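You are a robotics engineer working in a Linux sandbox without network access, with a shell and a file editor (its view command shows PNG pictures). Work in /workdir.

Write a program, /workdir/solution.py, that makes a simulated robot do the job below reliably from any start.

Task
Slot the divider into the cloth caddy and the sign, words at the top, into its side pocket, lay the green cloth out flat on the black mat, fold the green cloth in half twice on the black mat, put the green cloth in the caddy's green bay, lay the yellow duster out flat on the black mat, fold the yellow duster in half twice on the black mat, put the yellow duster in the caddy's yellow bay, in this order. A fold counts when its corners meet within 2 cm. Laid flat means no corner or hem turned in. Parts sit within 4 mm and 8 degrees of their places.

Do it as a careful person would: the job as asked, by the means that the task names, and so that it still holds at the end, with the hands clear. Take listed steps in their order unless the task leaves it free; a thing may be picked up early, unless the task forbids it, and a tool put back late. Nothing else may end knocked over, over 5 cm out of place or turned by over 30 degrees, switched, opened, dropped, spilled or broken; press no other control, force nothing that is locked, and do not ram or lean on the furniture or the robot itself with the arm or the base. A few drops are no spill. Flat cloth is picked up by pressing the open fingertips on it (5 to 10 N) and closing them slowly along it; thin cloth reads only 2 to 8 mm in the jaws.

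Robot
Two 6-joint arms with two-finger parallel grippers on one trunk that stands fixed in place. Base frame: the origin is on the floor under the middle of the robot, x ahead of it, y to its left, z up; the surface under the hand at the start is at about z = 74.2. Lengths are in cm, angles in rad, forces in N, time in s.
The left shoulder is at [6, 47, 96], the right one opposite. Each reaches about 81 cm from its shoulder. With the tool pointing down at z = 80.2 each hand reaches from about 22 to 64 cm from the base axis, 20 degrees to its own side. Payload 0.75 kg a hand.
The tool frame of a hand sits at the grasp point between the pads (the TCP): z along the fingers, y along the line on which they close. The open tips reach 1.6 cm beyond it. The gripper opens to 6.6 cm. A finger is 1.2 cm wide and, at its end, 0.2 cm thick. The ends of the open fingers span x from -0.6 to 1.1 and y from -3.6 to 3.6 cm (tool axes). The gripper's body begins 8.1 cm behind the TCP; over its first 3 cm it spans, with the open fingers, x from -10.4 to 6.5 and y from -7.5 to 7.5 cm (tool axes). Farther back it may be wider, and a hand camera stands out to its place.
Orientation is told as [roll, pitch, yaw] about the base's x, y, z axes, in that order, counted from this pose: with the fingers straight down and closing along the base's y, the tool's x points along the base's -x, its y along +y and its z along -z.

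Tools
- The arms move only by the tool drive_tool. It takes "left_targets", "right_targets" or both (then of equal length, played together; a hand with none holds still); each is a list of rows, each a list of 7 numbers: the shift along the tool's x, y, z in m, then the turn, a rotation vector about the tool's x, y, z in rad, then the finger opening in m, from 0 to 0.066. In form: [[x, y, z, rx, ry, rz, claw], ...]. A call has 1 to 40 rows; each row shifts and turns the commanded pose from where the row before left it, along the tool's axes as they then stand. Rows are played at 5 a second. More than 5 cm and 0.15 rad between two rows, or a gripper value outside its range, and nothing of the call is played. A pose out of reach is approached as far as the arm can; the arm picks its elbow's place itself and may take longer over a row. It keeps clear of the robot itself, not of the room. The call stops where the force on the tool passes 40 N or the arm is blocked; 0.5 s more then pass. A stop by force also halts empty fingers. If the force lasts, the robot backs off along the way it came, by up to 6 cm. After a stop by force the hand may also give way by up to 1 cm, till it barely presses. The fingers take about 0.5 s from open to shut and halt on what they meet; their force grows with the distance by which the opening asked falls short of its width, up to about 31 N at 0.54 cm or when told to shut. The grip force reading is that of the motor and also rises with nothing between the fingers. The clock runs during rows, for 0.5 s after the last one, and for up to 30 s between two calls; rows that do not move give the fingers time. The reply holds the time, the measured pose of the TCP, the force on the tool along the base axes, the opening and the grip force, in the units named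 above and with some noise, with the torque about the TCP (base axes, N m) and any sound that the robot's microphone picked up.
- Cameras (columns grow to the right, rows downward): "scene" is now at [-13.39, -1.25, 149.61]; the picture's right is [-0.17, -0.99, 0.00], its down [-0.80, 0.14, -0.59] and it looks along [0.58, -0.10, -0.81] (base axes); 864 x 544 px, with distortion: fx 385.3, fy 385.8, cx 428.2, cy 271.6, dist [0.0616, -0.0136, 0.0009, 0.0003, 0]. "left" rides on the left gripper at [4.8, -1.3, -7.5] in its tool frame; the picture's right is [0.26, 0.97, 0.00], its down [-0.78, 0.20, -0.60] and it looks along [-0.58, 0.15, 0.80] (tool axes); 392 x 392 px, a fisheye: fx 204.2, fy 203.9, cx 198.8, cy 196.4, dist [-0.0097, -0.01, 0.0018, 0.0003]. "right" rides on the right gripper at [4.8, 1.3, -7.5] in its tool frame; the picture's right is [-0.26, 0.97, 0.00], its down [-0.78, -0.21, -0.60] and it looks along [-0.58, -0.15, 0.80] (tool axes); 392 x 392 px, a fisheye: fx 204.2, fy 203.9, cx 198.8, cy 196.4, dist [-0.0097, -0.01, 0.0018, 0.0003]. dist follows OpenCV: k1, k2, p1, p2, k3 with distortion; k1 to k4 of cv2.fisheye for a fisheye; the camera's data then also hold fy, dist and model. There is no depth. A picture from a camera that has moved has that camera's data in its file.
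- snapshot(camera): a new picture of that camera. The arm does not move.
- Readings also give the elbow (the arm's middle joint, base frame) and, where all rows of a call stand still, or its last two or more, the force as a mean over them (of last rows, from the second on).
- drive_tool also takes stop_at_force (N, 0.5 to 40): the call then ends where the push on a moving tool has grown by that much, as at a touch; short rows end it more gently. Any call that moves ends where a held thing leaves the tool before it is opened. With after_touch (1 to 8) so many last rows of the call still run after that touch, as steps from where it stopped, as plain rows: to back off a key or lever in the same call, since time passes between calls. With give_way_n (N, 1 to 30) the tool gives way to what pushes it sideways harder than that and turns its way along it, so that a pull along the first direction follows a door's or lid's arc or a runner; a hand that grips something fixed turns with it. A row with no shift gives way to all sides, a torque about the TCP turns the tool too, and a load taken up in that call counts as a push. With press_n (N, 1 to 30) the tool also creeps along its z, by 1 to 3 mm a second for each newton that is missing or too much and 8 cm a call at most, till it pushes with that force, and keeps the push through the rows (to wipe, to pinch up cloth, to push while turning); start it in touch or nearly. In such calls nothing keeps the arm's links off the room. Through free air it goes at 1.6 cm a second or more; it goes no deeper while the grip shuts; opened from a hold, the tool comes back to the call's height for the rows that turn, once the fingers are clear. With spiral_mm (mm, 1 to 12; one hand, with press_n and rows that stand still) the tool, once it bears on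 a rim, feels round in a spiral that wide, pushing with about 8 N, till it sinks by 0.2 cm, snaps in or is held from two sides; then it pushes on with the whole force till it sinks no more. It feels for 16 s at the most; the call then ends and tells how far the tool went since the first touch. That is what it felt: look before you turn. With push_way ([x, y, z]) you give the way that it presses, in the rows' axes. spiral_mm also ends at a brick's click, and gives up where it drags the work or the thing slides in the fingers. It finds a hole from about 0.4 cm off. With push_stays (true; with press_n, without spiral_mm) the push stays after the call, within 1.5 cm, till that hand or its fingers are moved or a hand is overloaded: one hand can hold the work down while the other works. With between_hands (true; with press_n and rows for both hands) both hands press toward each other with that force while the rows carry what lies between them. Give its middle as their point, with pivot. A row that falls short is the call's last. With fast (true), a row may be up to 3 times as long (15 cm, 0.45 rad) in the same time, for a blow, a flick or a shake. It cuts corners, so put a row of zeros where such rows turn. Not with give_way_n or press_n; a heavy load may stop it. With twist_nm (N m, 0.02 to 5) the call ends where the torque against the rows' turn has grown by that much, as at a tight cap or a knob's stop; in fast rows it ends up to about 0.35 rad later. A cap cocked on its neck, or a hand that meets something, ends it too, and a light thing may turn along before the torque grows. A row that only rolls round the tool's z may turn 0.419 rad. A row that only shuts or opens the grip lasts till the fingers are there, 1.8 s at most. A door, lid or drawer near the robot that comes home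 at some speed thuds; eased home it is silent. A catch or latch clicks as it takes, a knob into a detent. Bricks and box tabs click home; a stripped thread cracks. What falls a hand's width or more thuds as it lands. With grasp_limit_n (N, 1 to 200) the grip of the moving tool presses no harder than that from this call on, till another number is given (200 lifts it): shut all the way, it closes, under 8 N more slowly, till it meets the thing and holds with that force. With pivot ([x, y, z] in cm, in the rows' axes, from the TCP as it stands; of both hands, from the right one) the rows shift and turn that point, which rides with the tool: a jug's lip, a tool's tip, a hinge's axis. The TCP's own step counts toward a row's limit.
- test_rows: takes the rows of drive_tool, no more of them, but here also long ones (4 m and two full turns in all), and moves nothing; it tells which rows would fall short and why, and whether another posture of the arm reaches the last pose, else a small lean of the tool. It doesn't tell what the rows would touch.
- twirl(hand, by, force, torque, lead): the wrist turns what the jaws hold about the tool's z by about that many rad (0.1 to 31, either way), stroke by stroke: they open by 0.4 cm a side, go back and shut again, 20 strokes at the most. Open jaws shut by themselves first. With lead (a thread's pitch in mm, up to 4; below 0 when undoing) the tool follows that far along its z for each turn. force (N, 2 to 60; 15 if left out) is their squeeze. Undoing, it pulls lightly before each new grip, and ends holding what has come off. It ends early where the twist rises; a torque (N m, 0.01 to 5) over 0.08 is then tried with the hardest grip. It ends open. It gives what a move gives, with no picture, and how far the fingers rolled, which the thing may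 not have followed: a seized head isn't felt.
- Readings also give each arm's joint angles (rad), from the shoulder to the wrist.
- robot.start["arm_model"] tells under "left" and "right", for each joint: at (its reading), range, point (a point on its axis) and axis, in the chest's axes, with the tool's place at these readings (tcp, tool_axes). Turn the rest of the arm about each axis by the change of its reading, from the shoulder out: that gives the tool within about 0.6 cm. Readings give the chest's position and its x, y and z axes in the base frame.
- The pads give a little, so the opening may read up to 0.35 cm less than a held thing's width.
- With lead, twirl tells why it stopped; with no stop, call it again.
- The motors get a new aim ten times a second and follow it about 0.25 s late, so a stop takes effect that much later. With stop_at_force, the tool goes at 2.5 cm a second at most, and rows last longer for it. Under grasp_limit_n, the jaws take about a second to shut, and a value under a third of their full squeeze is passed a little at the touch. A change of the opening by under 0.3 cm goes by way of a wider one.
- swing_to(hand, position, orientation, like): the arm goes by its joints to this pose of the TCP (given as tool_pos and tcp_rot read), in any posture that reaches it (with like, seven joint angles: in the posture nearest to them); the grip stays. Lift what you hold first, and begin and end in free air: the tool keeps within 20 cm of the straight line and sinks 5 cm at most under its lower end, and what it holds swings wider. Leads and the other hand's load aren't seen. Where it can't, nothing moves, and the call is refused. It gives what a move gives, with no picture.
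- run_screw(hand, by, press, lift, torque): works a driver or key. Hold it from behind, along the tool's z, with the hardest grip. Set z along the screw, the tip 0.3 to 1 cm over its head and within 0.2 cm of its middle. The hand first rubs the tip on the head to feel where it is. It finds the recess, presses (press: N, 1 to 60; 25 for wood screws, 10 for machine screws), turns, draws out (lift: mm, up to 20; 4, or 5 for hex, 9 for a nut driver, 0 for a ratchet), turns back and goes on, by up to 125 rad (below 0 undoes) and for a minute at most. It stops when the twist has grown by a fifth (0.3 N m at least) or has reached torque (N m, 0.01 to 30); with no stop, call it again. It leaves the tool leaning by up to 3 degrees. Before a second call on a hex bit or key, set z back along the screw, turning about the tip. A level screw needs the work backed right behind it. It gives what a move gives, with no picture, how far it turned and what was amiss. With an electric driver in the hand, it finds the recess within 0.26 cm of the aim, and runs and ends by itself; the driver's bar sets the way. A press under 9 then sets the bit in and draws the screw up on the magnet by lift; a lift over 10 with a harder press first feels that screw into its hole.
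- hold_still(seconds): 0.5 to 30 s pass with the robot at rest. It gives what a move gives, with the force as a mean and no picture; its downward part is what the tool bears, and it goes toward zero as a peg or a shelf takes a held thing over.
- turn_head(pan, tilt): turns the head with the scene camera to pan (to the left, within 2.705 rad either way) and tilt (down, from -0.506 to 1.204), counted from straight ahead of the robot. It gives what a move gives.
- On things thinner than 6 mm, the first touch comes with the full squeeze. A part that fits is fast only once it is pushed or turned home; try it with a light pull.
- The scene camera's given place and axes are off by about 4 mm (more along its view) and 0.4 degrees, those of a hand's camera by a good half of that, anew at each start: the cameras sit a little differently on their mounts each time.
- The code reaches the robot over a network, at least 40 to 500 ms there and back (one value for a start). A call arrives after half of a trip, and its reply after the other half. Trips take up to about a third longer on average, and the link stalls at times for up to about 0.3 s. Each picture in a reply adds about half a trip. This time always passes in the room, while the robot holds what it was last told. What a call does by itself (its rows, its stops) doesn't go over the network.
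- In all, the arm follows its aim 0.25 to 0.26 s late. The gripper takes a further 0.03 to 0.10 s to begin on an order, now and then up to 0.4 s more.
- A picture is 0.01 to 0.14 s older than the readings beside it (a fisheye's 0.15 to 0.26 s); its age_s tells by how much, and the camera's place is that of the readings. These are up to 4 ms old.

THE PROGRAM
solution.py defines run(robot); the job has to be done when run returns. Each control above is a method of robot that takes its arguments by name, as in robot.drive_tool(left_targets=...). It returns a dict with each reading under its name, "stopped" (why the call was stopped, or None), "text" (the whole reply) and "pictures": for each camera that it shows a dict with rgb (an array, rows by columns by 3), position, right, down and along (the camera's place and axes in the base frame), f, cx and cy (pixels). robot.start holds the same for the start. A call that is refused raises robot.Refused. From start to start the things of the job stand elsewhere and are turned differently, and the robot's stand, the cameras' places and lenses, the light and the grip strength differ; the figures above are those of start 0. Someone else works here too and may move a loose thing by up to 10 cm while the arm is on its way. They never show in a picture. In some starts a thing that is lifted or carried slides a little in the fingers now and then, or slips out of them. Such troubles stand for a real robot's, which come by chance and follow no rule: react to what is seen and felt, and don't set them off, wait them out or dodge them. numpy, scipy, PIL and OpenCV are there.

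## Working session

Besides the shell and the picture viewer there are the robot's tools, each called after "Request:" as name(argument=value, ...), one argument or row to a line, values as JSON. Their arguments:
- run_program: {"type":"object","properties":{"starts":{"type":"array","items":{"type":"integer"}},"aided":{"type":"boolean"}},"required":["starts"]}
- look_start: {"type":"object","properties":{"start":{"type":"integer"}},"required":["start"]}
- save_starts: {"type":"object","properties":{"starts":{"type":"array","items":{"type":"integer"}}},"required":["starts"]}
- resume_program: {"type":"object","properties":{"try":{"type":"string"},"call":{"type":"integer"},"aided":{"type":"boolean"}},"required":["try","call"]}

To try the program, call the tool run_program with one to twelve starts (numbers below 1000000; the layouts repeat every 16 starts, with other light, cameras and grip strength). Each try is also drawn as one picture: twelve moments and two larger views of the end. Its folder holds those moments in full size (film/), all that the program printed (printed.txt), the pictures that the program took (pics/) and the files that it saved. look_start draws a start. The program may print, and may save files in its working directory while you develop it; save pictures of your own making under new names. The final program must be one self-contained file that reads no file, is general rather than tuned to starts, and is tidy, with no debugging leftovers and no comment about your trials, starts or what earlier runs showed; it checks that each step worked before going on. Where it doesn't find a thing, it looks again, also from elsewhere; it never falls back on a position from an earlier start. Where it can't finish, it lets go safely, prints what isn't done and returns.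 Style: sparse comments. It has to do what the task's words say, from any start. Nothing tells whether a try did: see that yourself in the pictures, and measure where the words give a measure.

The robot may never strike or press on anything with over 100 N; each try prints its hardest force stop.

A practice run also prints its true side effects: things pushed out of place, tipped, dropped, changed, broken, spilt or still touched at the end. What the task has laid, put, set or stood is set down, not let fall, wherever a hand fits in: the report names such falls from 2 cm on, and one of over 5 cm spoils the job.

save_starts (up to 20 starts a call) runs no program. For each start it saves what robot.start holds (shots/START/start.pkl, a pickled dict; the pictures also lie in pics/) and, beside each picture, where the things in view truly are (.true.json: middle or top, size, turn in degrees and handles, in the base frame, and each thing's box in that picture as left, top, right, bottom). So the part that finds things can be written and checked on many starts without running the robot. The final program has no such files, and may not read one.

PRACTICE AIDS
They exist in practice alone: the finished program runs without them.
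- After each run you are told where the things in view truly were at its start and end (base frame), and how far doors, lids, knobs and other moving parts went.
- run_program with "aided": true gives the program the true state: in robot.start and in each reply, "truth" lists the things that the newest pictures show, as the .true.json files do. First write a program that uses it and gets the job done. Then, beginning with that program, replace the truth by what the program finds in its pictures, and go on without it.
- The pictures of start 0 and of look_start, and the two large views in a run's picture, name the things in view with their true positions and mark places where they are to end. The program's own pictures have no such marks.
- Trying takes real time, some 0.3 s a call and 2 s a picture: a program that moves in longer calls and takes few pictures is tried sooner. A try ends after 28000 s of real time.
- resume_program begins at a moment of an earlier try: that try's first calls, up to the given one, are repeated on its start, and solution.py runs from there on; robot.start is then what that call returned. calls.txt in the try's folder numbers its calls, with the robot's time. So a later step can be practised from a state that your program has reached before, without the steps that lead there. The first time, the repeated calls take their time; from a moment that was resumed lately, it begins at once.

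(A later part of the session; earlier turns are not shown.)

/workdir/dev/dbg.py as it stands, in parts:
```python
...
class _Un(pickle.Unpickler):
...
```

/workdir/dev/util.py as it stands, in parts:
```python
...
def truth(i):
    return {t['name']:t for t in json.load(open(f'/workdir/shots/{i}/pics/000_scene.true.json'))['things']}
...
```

View /workdir/v/a.png

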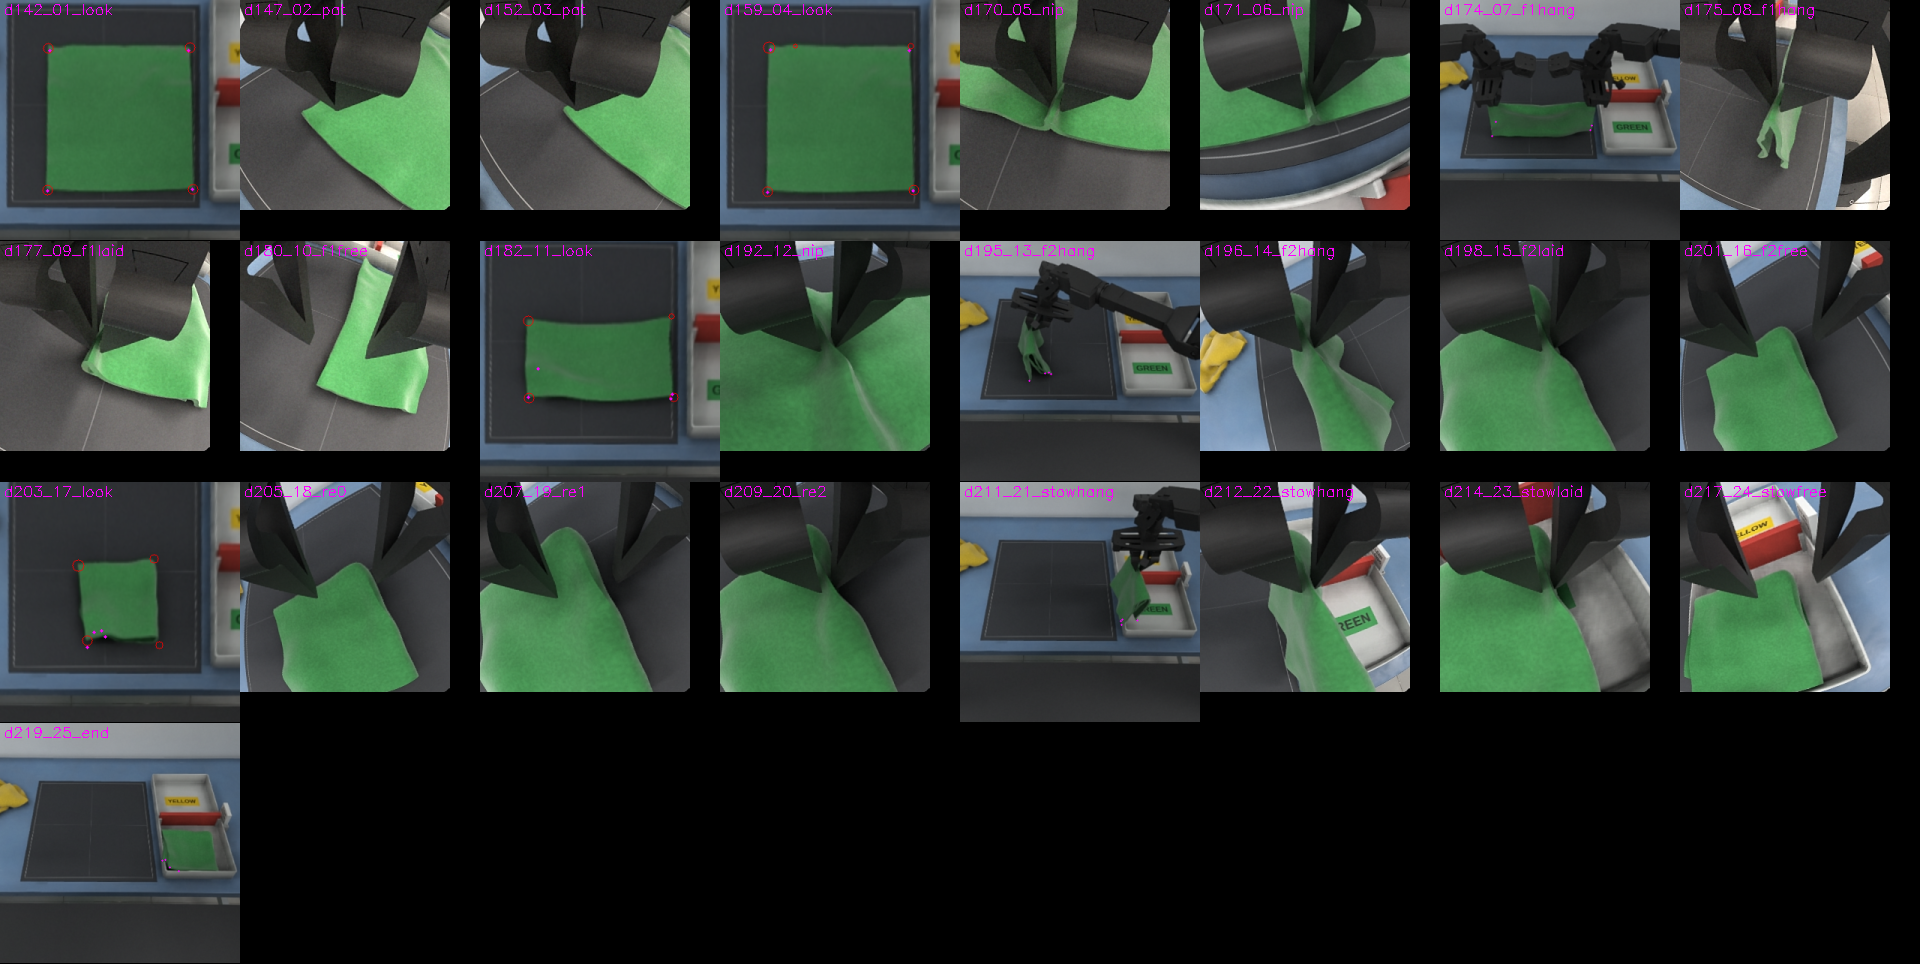

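```bash
cd /workdir && cat src/e_plates.py
```

```text
class Plate:
    """A rigid slab; its frame is centred, with x along its width, y through it and z up."""

    def __init__(self, name, size, colour, seat, mouth, holds, bite):
        self.name, self.size, self.colour = name, np.array(size), colour
        self.seat, self.mouth, self.holds, self.bite = seat, mouth, holds, bite
        self.corners = np.array([[x, y, z] for x in (-1, 1) for y in (-1, 1) for z in (-1, 1)]) * self.size / 2
        self.pose = None

    def edges(self, pose, eye, step=0.4):
        return Edges.silhouette(np.zeros(3), self.size, pose.inverse() @ eye, self.colour, ANY ^ self.colour, step)

    def distance(self, points, pose=None):
        return box_distance(points, self.pose if pose is None else pose, self.size)

    def outline(self, view, pose):
        mask = np.zeros(view.classes.shape, np.uint8)
        pixels = view.project(pose @ self.edges(pose, view.pos, 0.6).points)
        cv2.fillConvexPoly(mask, cv2.convexHull(np.round(np.clip(pixels, -2000, 2000) * 8).astype(np.int32)), 1, shift=3)
        return mask > 0

    def refine(self, view, pose, freedom, spread, reaches):
        """Fits the outline with the pose free to move by the twists in freedom."""
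        def placed(x):
            return pose.twisted(x @ freedom)

        x, fitted, _ = fit_edges(view, lambda x: self.edges(placed(x), view.pos),
                                 lambda x: lambda p: view.project(placed(x) @ p), np.zeros(len(spread)), spread, reaches)
        return placed(x), fitted

    def match(self, view, pose, mask, known):
        drawn = self.outline(view, pose) & known
        return (drawn & mask).sum() / max((drawn | mask).sum(), 1)


def holding_at(pose, held):
    """Tool pose that puts a held thing at pose."""
    return (pose @ held.inverse()).opened(0.0)


ON_TABLE = np.eye(6)[[0, 1, 5]]
STANDING, ON_SIDE, LYING = np.eye(3), turn([0, np.pi / 2, 0]), turn([np.pi / 2, 0, 0])


class Fitter:
    """Puts the divider and the sign in their places."""

    def __init__(self, world):
        self.world, self.rig = world, world.rig
        self.divider = Plate("divider", (17.8, 1.2, 5.0), RED, level((0, 0), 2.7, np.pi / 2), 3.8, (-3.2, -4.2, -5.2), 0.7)
        self.sign = Plate("sign", (5.0, 1.2, 7.0), WHITE, level((0, -10.32), 3.7, 0.0), 2.8, (0.0, -0.8), 0.2)
        self.plates = (self.divider, self.sign)

    def find(self, plate, view):
        """The plate at rest on the table, or None."""
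        world = self.world
        mask = view.classes == plate.colour
        if plate.colour == WHITE:
            tray = world.caddy @ Pose([0, -1, 1.8])
            mask &= ~Plate("caddy", np.add(TRAY_SIZE, (1.5, 3.5, 0.5)), WHITE, None, 0, (), 0).outline(view, tray)
            mask = morph(morph(mask, cv2.MORPH_OPEN, 1), cv2.MORPH_CLOSE, 2)
        hiding = RED | GREEN | YELLOW if plate.colour == WHITE else WHITE | GREEN | YELLOW
        best = 0.55, None
        for blob in blobs(mask, 40):
            middle = view.on_plane(np.argwhere(blob)[:, ::-1].mean(0), SURFACE + 2.5)
            if world.plan.value(world.table, middle) < 0.5 or blob.sum() > 150 * (view.focal[0] / norm(middle - view.pos)) ** 2:
                continue
            if plate.colour == RED:
                blob = mask & (ndi.distance_transform_edt(~blob) < 7 * view.focal[0] / norm(middle - view.pos))
            known = blob | ((view.classes > 0) & ((view.classes & hiding) == 0))
            pixels = np.argwhere(blob)[:, ::-1]
            for rest in (STANDING, LYING, ON_SIDE)[:3 if plate is self.sign else 2]:
                z = SURFACE + np.abs(rest[2] @ plate.size) / 2
                spots = view.on_plane(pixels[::max(1, len(pixels) // 300)], z)
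                centre = cv2.minAreaRect(spots[:, :2].astype(np.float32))[0]
                guesses = [Pose(at(centre, z), turn(UP * yaw) @ rest) for yaw in np.arange(0, np.pi, np.pi / 18)]
                if plate.pose is not None and abs(abs(plate.pose.axes[2] @ rest[2]) - 1) < 0.01:
                    guesses.append(plate.pose)
                guesses.sort(key=lambda g: -plate.match(view, g, blob, known))
                for guess in guesses[:3]:
                    pose, _ = plate.refine(view, guess, ON_TABLE, [3, 3, 0.3], (12, 6, 3, 2))
                    score = plate.match(view, pose, blob, known) + 0.03 * (rest is STANDING)
                    if score > best[0]:
                        best = score, pose
        return best[1]

    def look(self):
        view = self.world.overview()
        self.world.track_caddy(view)
        for plate in self.plates:
            plate.pose = self.seated(plate, view) or self.find(plate, view)
        self.cloths = self.world.plan.classes(view, SURFACE + 1) & (GREEN | YELLOW) > 0
        self.cloths &= ~self.world.plan.fill(rectangle(self.world.caddy, TRAY_SIZE, 2))

    def seated(self, plate, view):
        """The plate's pose if it stands at or just above its seat."""
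        seat = self.world.caddy @ plate.seat
        for rise in (0.0, 1.5, 3.0):
            pose, _ = plate.refine(view, seat.raised(rise), np.eye(6), [0.15, 0.15, 2, 0.1, 0.1, 0.02], (5, 3, 2))
            drawn = view.classes[plate.outline(view, pose)]
            drawn = drawn[drawn > 0]
            if len(drawn) > 40 and pose.pos[2] > seat.pos[2] - 0.6 and (drawn == TABLE).mean() < 0.12 and (
                    drawn == plate.colour).mean() > (0.5 if plate is self.sign else 0.75):
                return pose
        return None

    def clearance(self, arm, pose, plate):
        points = pose @ arm.body(pose.grip)
        gaps = [other.distance(points) for other in self.plates if other is not plate and other.pose is not None]
        return min(gaps + [self.world.caddy_gap(points)])

    def grasps(self, arm, plate, pose):
        """Ways of taking a standing plate by its top edge, the best first."""
        found = []
        top = pose.pos[2] + np.abs(pose.axes[2] @ plate.size) / 2
        for yaw in angle_of(left_of(pose.axes[:, 1])) + np.array([0, np.pi]):
            outward = np.sign(left_of(heading(yaw)) @ heading(arm.bearing(pose.pos)))
            for hold, lean, cant in product(plate.holds, np.arange(0, 0.65, 0.1), (0, 0.1, 0.2, 0.3, 0.4)):
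                axes = hand_axes(yaw, lean, cant * outward)
                grasp = Pose(at(pose.pos[:2] + hold * heading(yaw), top - plate.bite), axes, 3.6)
                if arm.reaches(grasp, slack=0.4) and arm.reaches(grasp.raised(5), slack=0.1):
                    gap = min(self.clearance(arm, grasp.raised(z), plate) for z in (0, 2, 4))
                    if gap > 0.3 and (arm is self.rig.left or self.seat_for(plate, self.gripped(grasp, pose))):
                        cost = lean + 3 * cant + 0.15 * abs(hold) + 0.3 * abs(arm.roll(grasp)) + max(1.5 - gap, 0)
                        found.append((cost, grasp))
        return [grasp for _, grasp in sorted(found, key=lambda f: f[0])]

    @staticmethod
    def gripped(tool, pose):
        """The plate's pose in the hand once the pads have squared it up."""
        held = tool.inverse() @ pose
        square = turn(np.cross(held.axes[:, 1], [0, np.sign(held.axes[1, 1]), 0]))
        return Pose(square @ held.pos * [1, 0, 1], square @ held.axes)

    @staticmethod
    def faced(arm, held, pose, rise):
        """Pose, or pose with the other face to the front, if the hand can lower the plate there; else None."""
        options = []
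        for half in (0, np.pi):
            turned = pose @ level((0, 0), 0.0, half)
            tool = turned @ held.inverse()
            if arm.reaches(tool, tool.raised(rise), slack=0.5):
                options.append((abs(arm.roll(tool)), turned))
        return min(options, key=lambda o: o[0])[1] if options else None

    def seat_for(self, plate, held):
        return self.faced(self.rig.right, held, self.world.caddy @ plate.seat, plate.mouth + 3)

    def approach(self, arm, pose):
        here = arm.goal
        height = max(pose.pos[2], SURFACE + 14)
        path = [pose]
        if norm((here.pos - pose.pos)[:2]) > 4:
            over = pose.raised(height - pose.pos[2])
            while not arm.reaches(over) and norm(over.pos - pose.pos) < 20:
                over = over.shifted(unit(at(arm.shoulder - pose.pos, 0.0)))
            path = [here.raised(max(height - here.pos[2], 0))] * int(here.pos[2] < height - 1) + [over, pose]
        self.rig.move({arm: path})

    def pick(self, arm, plate):
        """Takes the plate and lifts it a little; gives its pose in the hand, or None."""
        rig = self.rig
        for _ in range(3):
            grasps = self.grasps(arm, plate, plate.pose)
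            if not grasps:
                return None
            self.approach(arm, grasps[0].raised(5))
            rig.settle(arm)
            view = self.world.close_up(arm)
            expected, plate.pose = plate.pose, self.seated(plate, view) or self.find(plate, view)
            if plate.pose is None or abs(plate.pose.axes[2, 1]) > 0.5:
                return None
            if norm(plate.pose.pos - expected.pos) < 1.0 and abs(plate.pose.axes[:, 1] @ expected.axes[:, 1]) > 0.99:
                break
        grasps = self.grasps(arm, plate, plate.pose)
        if not grasps:
            return None
        grasp = grasps[0].twisted(view.tool.twist_to(arm.pose))
        rig.move({arm: [grasp.raised(4), grasp]}, 8)
        rig.settle(arm, within=0.15)
        rig.grip({arm: 1.9})
        rig.grip({arm: 0.0}, 4, rest=2)
        if not self.holding(arm):
            rig.grip({arm: 3.6})
            rig.move({arm: arm.goal.raised(5)})
            return None
        held = self.gripped(arm.pose, plate.pose)
        rig.move({arm: arm.goal.raised(1.5)}, 6)
        return self.in_hand(arm, plate, held)[0]

    def holding(self, arm):
        return 0.6 < arm.width < 1.6

    def in_hand(self, arm, plate, held):
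        """The plate's pose in the hand as the hand's camera shows it, and that picture."""
        if not self.holding(arm):
            return None, None
        view = self.world.close_up(arm, learn=False)
        if plate.colour == RED:
            view.classes = view.unmasked
        freedom = np.kron(np.eye(2), view.tool.axes.T)
        pose = view.tool @ held
        freedom[3:, :3] = np.cross(view.tool.axes.T, pose.pos - view.tool.pos)
        fits = [plate.refine(view, pose, freedom, [1.5, 0.3, 1.5, 0.03, 0.3, 0.03], reaches)
                for reaches in ((6, 3, 2, 2), (24, 16, 8, 4, 2, 2))]
        pose = fits[int(fits[1][1] > fits[0][1] + 3)][0]
        return view.tool.inverse() @ pose, view

    def carry(self, arm, plate, held, target):
        """Lifts the plate over what is in its way and brings it above target."""
        here = arm.goal
        bottom = lambda tool: (tool @ held @ plate.corners)[:, 2].min()
        height = SURFACE + (8.2 if plate is self.divider else 6.5)
        up = here.raised(max(height - bottom(here), 0))
        while not arm.reaches(up) and norm(up.pos - here.pos) < 14:
            up = up.shifted(0.5 * unit(at(arm.shoulder - here.pos, 0.0)))
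        return self.rig.move({arm: [up, target.raised(max(height - bottom(target), 0)), target]}, (10, 15, 8))

    def insert(self, plate, held):
        """Gives the plate's pose in the hand if it is still there."""
        rig, arm, world = self.rig, self.rig.right, self.world
        seat, depth = self.seat_for(plate, held), plate.mouth - TRAY_FLOOR
        if seat is None:
            return held
        in_caddy, aside = world.caddy.inverse() @ seat, Pose([0, -5 * (plate is self.sign), depth + 2.2])
        self.carry(arm, plate, held, holding_at(world.caddy @ aside @ in_caddy, held))
        for attempt in range(4):
            before = world.caddy
            world.track_caddy(world.overview())
            if world.caddy is not before:
                P('   caddy moved',before.twist_to(world.caddy))
                rig.move({arm: holding_at(world.caddy @ aside @ in_caddy, held)}, 8)
            seat, (held, view) = world.caddy @ in_caddy, self.in_hand(arm, plate, held)
            if held is None or not arm.reaches(*(holding_at(seat.raised(z), held) for z in (0, depth + 1.6))):
                return held
            target = holding_at(seat, held).twisted(view.tool.twist_to(arm.pose))
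            rig.move({arm: [target.raised(depth + 1.6), target.raised(depth + 0.7)]}, (6, 3))
            rig.settle(arm, within=0.08, angle=0.007, rounds=6, weights=(1, 1, 0.2))
            if not self.holding(arm):
                return None
            P('   miss',arm.pose.twist_to(target.raised(depth+.7))*[1,1,1,57,57,57],view.fitted)
            rig.move({arm: target.raised(depth - 1.2)}, 2.5, stop_at_force=7)
            P('   down',arm.pose.twist_to(target)*[1,1,1,57,57,57],depth,bool(rig.reply['stopped']),arm.force)
            if attempt > 1 and arm.pose.pos[2] - target.pos[2] > depth - 0.7:
                rig.press({arm: [arm.aim] * 4}, 5, spiral_mm=3)
            if attempt < 2 or 0.15 < arm.pose.pos[2] - target.pos[2] < depth - 0.7:
                rig.press({arm: [arm.aim] * 14}, 7)
                P('   press',arm.pose.twist_to(target)*[1,1,1,57,57,57],arm.force)
            held, view = self.in_hand(arm, plate, held)
            if held is None:
                return None
            P('   SEAT',(view.tool @ held).twist_to(seat)*[1,1,1,57,57,57],view.fitted)
            if self.misplaced(plate, view.tool @ held, seat) < 0.8:
                rig.grip({arm: 2.4}, 4)
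                rig.move({arm: arm.goal.raised(7)}, 10)
                return None
            rise = target.pos[2] + depth + 2.2 - arm.goal.pos[2]
            rig.move({arm: [arm.goal.raised(rise), holding_at(world.caddy @ aside @ in_caddy, held)]}, 6)
        return self.in_hand(arm, plate, held)[0]

    @staticmethod
    def misplaced(plate, pose, seat):
        """How far the worst corner of the plate stands above its place."""
        return (pose @ plate.corners)[:, 2].max() - (seat @ plate.corners)[:, 2].max()

    def stand_on_mat(self, arm, plate, held):
        """Stands the plate where the right hand can take it."""
        rig, world = self.rig, self.world
        free, places = world.plan.distance(self.cloths), []
        for x, y, yaw in product(np.arange(-13, 8, 2.5), np.arange(-9, 10, 3.0), np.radians([70, 90, 110])):
            place = self.faced(arm, held, world.mat @ level((x, y), plate.size[2] / 2, yaw), 6)
            if place is not None:
                line = place @ np.outer(np.linspace(-0.5, 0.5, 9), [plate.size[0], 0, 0])
                gaps = [p.distance(line) for p in self.plates if p is not plate and p.pose is not None]
                gap = min(gaps + [world.plan.value(free, line).min(),
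                                  2 * self.clearance(arm, holding_at(place, held).opened(3.6), plate)])
                if gap > 2:
                    places.append((norm(place.pos - rig.right.shoulder) + 2 * max(6 - gap, 0), place))
        places = [place for _, place in sorted(places, key=lambda p: p[0])]
        place = next((p for p in places if self.grasps(rig.right, plate, p)), places[0] if places else plate.pose)
        self.carry(arm, plate, held, holding_at(place.raised(2), held))
        held = self.in_hand(arm, plate, held)[0]
        if held is not None:
            self.set_down(arm, holding_at(place, held))

    def set_down(self, arm, tool):
        rig = self.rig
        rig.move({arm: tool.raised(1.2)}, 6)
        rig.settle(arm)
        rig.move({arm: tool.raised(-0.7)}, 2.5, stop_at_force=6)
        rig.grip({arm: 3.2}, 3)
        rig.move({arm: arm.goal.raised(5)}, 8)

    def place(self, plate):
        rig = self.rig
        for _ in range(6):
            self.look()
            P(plate.name, None if plate.pose is None else (plate.pose.pos, np.degrees(plate.pose.yaw), plate.pose.axes[2]))
            if plate.pose is None:
                continue
            seat = self.world.caddy @ plate.seat
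            if norm(plate.pose.pos - seat.pos) < 0.5 and self.misplaced(plate, plate.pose, seat) < 0.8:
                self.world.fitted = [self.divider]
                return
            arm = rig.right if self.grasps(rig.right, plate, plate.pose) else rig.left
            held = self.pick(arm, plate)
            if held is not None and arm is rig.right:
                held = self.insert(plate, held)
            if held is not None:
                self.stand_on_mat(arm, plate, held)
            rig.park()
        raise Trouble(f"the {plate.name} is not in its place")
```

```bash
cd /workdir && grep -h "left the tool" runs/02[3-9]*/log.txt runs/02[3-9]*/calls.txt | cut -c1-260 | head -20; ls runs/025_start42 | head -30; cat dev/util.py | head -40
```

```text
   ! 38 51.5 ['stopped in row 7 (right hand): the held thing left the tool; the commanded pose is now the measured one']
   ! 171 259.8 ['stopped in row 10 (left hand): the held thing left the tool; the commanded pose is now the measured one']
   ! 37 50.9 ['stopped in row 11 (right hand): the held thing left the tool; the commanded pose is now the measured one']
   ! 104 156.4 ['stopped in row 11 (right hand): the held thing left the tool; the commanded pose is now the measured one']
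   ! 125 213.1 ['stopped in row 8 (left hand): the held thing left the tool; the commanded pose is now the measured one']
   ! 129 219.5 ['stopped in row 2 (right hand): the held thing left the tool; the commanded pose is now the measured one']
   ! 37 48.8 ['stopped in row 9 (right hand): the held thing left the tool; the commanded pose is now the measured one']
   ! 315 525.4 ['stopped in row 4 (left hand): the held thing left the tool; the commanded pose is now the measured one']
   ! 377 605.9 ['stopped in row 8 (right hand): the held thing left the tool; the commanded pose is now the measured one']
calls.txt
ck100.pkl
ck116.pkl
ck76.pkl
ck85.pkl
d033_01_held.png
d036_02_held.png
d044_03_held.png
d057_04_held.png
d060_05_held.png
d070_06_held.png
d076_07_look.png
d078_08_aim.png
d085_09_look.png
d087_10_aim.png
d100_11_look.png
d104_12_aim.png
d116_13_look.png
d120_14_aim.png
d121_15_aim.png
film
film.png
log.txt
pics
printed.txt
solution.py
import sys, pickle, json, glob, os
import numpy as np, cv2
np.set_printoptions(precision=2, suppress=True, linewidth=170)
def loadpic(path):
    d=json.load(open(path[:-4]+'.json')); d['rgb']=cv2.imread(path)[:,:,::-1].copy(); return d
def truth(i):
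    return {t['name']:t for t in json.load(open(f'/workdir/shots/{i}/pics/000_scene.true.json'))['things']}
def start(i): return pickle.load(open(f'/workdir/shots/{i}/start.pkl','rb'))
def montage(ims,cols,path,scale=1,labels=None):
    ims=[cv2.resize(np.ascontiguousarray(i),None,fx=scale,fy=scale,interpolation=cv2.INTER_CUBIC if scale>1 else cv2.INTER_AREA) for i in ims]
    ims=[np.dstack([i]*3) if i.ndim==2 else i for i in ims]
    h=max(i.shape[0] for i in ims); w=max(i.shape[1] for i in ims)
    rows=(len(ims)+cols-1)//cols
    out=np.zeros((rows*h,cols*w,3),np.uint8)
    for k,i in enumerate(ims):
        y,x=k//cols*h,k%cols*w
        out[y:y+i.shape[0],x:x+i.shape[1]]=i
        if labels: cv2.putText(out,str(labels[k]),(x+3,y+14),0,0.5,(255,0,255),1)
    cv2.imwrite(path,out[:,:,::-1])
```

```bash
cd /workdir && grep -v "^     \[" runs/025_start42/log.txt | tail -22 | cut -c1-220; grep -h "pinched" runs/025_*/log.txt | awk '{print $3}' | sort -n | tr '\n' ' '; sed -n 120,135p runs/025_start42/calls.txt | cut -c1-200
```

```text
   pinched right 1.43 at [ 28.63 -13.61] miss [0.18 0.12] [0.54 0.3  0.16] [ 0.2 -0.3  4. ] 213.1
   span 25.215618391988286 24.584911833023956 [ 2.1 -9.8  0.5] [2.9 8.8 0.5]
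   ! 129 219.5 ['stopped in row 2 (right hand): the held thing left the tool; the commanded pose is now the measured one']
   span 27.215618391988286 27.28569432475159 [-2.4  2.5 -2.1] [1.8 2.3 0.9]
LOOK 133 t 229.7 wall 429 held [] area None (0.29, [[26.5, 12.4, 0.3], [19.3, -6.2, 4.9], [16.3, -0.6, 7.5], [37.0, 3.5, 4.0]])
Traceback (most recent call last):
  File "solution.py", line 1686, in run
    try: fn(ROBOT[0])
         ~~^^^^^^^^^^
  File "solution.py", line 1806, in run
    if cloth(h,GREEN): cloth(h,YELLOW)
       ~~~~~^^^^^^^^^
  File "solution.py", line 1794, in cloth
    o=sp.lay_flat(); measure(sp,'flat',o)
  File "solution.py", line 1493, in lay_flat
    if not held and self.square(outline):
                    ~~~~~~~~~~~^^^^^^^^^
  File "solution.py", line 1374, in square
    corners = sorted(outline.corners, key=lambda c: -c.quality)[:4]
                     ^^^^^^^^^^^^^^^
AttributeError: 'NoneType' object has no attribute 'corners'

0.0 0.0 0.14 0.17 0.17 0.19 0.19 0.19 0.19 0.19 0.19 0.19 0.21 0.21 0.21 0.21 0.21 0.21 0.22 0.22 0.22 0.22 0.22 0.22 0.22 0.22 0.22 0.22 0.22 0.22 0.22 0.22 0.22 0.22 0.23 0.23 0.23 0.23 0.23 0.23 0.23 0.24 0.24 0.25 0.25 0.25 0.26 0.26 0.26 0.26 0.26 0.26 0.26 0.26 0.26 0.26 0.26 0.26 0.27 0.27 0.27 0.27 0.28 0.28 0.28 0.29 0.29 0.29 0.29 0.29 0.3 0.3 0.3 0.31 0.32 0.32 0.32 0.32 0.32 0.32 0.32 0.32 0.34 0.34 0.34 0.34 0.35 0.35 0.35 0.36 0.36 0.36 0.38 0.38 0.38 0.4 0.42 0.42 0.42 0.42 0.42 0.42 0.42 0.42 0.44 0.45 0.46 0.46 0.47 0.48 0.53 0.54 0.56 0.58 0.59 0.59 0.59 0.59 0.59 0.61 0.61 0.61 0.63 0.65 0.67 0.67 0.67 0.67 0.68 0.68 0.7 0.7 0.74 0.8 0.8 0.8 0.82 0.82 0.82 0.84 0.84 0.84 0.86 0.86 0.86 0.89 0.91 0.97 0.99 1.02 1.31 1.43 1.78 120 201.3 s snapshot
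121 201.6 s snapshot
122 203.2 s drive_tool
123 204.2 s drive_tool
124 205.5 s drive_tool
125 213.1 s drive_tool
126 214.2 s drive_tool
127 217.0 s drive_tool
128 218.1 s drive_tool
129 219.5 s drive_tool
130 224.2 s drive_tool
131 226.9 s drive_tool
132 229.7 s drive_tool
133 229.8 s snapshot
```

```bash
cd /workdir && cat > dev/t_edge.py <<'E'
exec(open('/workdir/dev/util.py').read())
src=''.join(open(f).read() for f in sorted(glob.glob('/workdir/src/[a-y]_*.py')))
exec(src+open('/workdir/dev/dbg.py').read())
for r in ('025_start34','025_start47','025_start48','025_start35','025_start37'):
    f=sorted(glob.glob(f'/workdir/runs/{r}/ck*.pkl'))[0]
    sp,n,tr=_Un(open(f,'rb')).load(); w=sp.world
    xy=w.plan.xy[w.table]; m=np.abs(xy[:,1])<15
    print(r,w.mat.pos,np.degrees(w.mat.yaw),xy[m,0].min(),xy[m,0].max(),xy[:,1].min(),xy[:,1].max())
print(json.dumps(truth(0)['green cloth'])); print(list(truth(0)))
E
python dev/t_edge.py; ls runs/025_start34/pics | head -5; ls shots
```

```text
025_start34 [47.42  3.94 74.2 ] -0.12099092120724311 24.5 81.25 -57.25 64.5
025_start47 [48.    4.68 74.2 ] 0.37489400186321825 24.0 79.0 -55.25 64.0
025_start48 [48.32 -5.3  74.2 ] 0.18803073329734313 24.75 80.5 -65.0 54.5
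025_start35 [47.81  3.   74.2 ] -0.017907158325342044 24.5 80.0 -58.5 62.25
025_start37 [48.8  -6.03 74.2 ] 0.38387725974810444 25.0 80.75 -67.0 53.5
{"name": "green cloth", "centre": [36.3, 24.5, 76.8], "corners": [[31.8, 15.7, 74.4], [40.7, 14.4, 74.3], [39.5, 33.0, 74.5], [33.6, 32.9, 74.7]], "top_z": 82.6, "own_corners": [[39.5, 33.0, 74.5], [32.6, 26.1, 74.3], [31.8, 15.7, 74.4], [36.8, 34.6, 78.0]], "lies_open": 0.19, "box": [220, 279, 323, 326]}
['red divider', 'white sign', 'green cloth', 'black mat', "caddy's green bay", 'yellow duster', "caddy's yellow bay", 'cloth caddy']
000_left.json
000_left.png
000_right.json
000_right.png
000_scene.json
0
1
10
11
12
13
14
15
2
3
4
5
6
7
8
9
```

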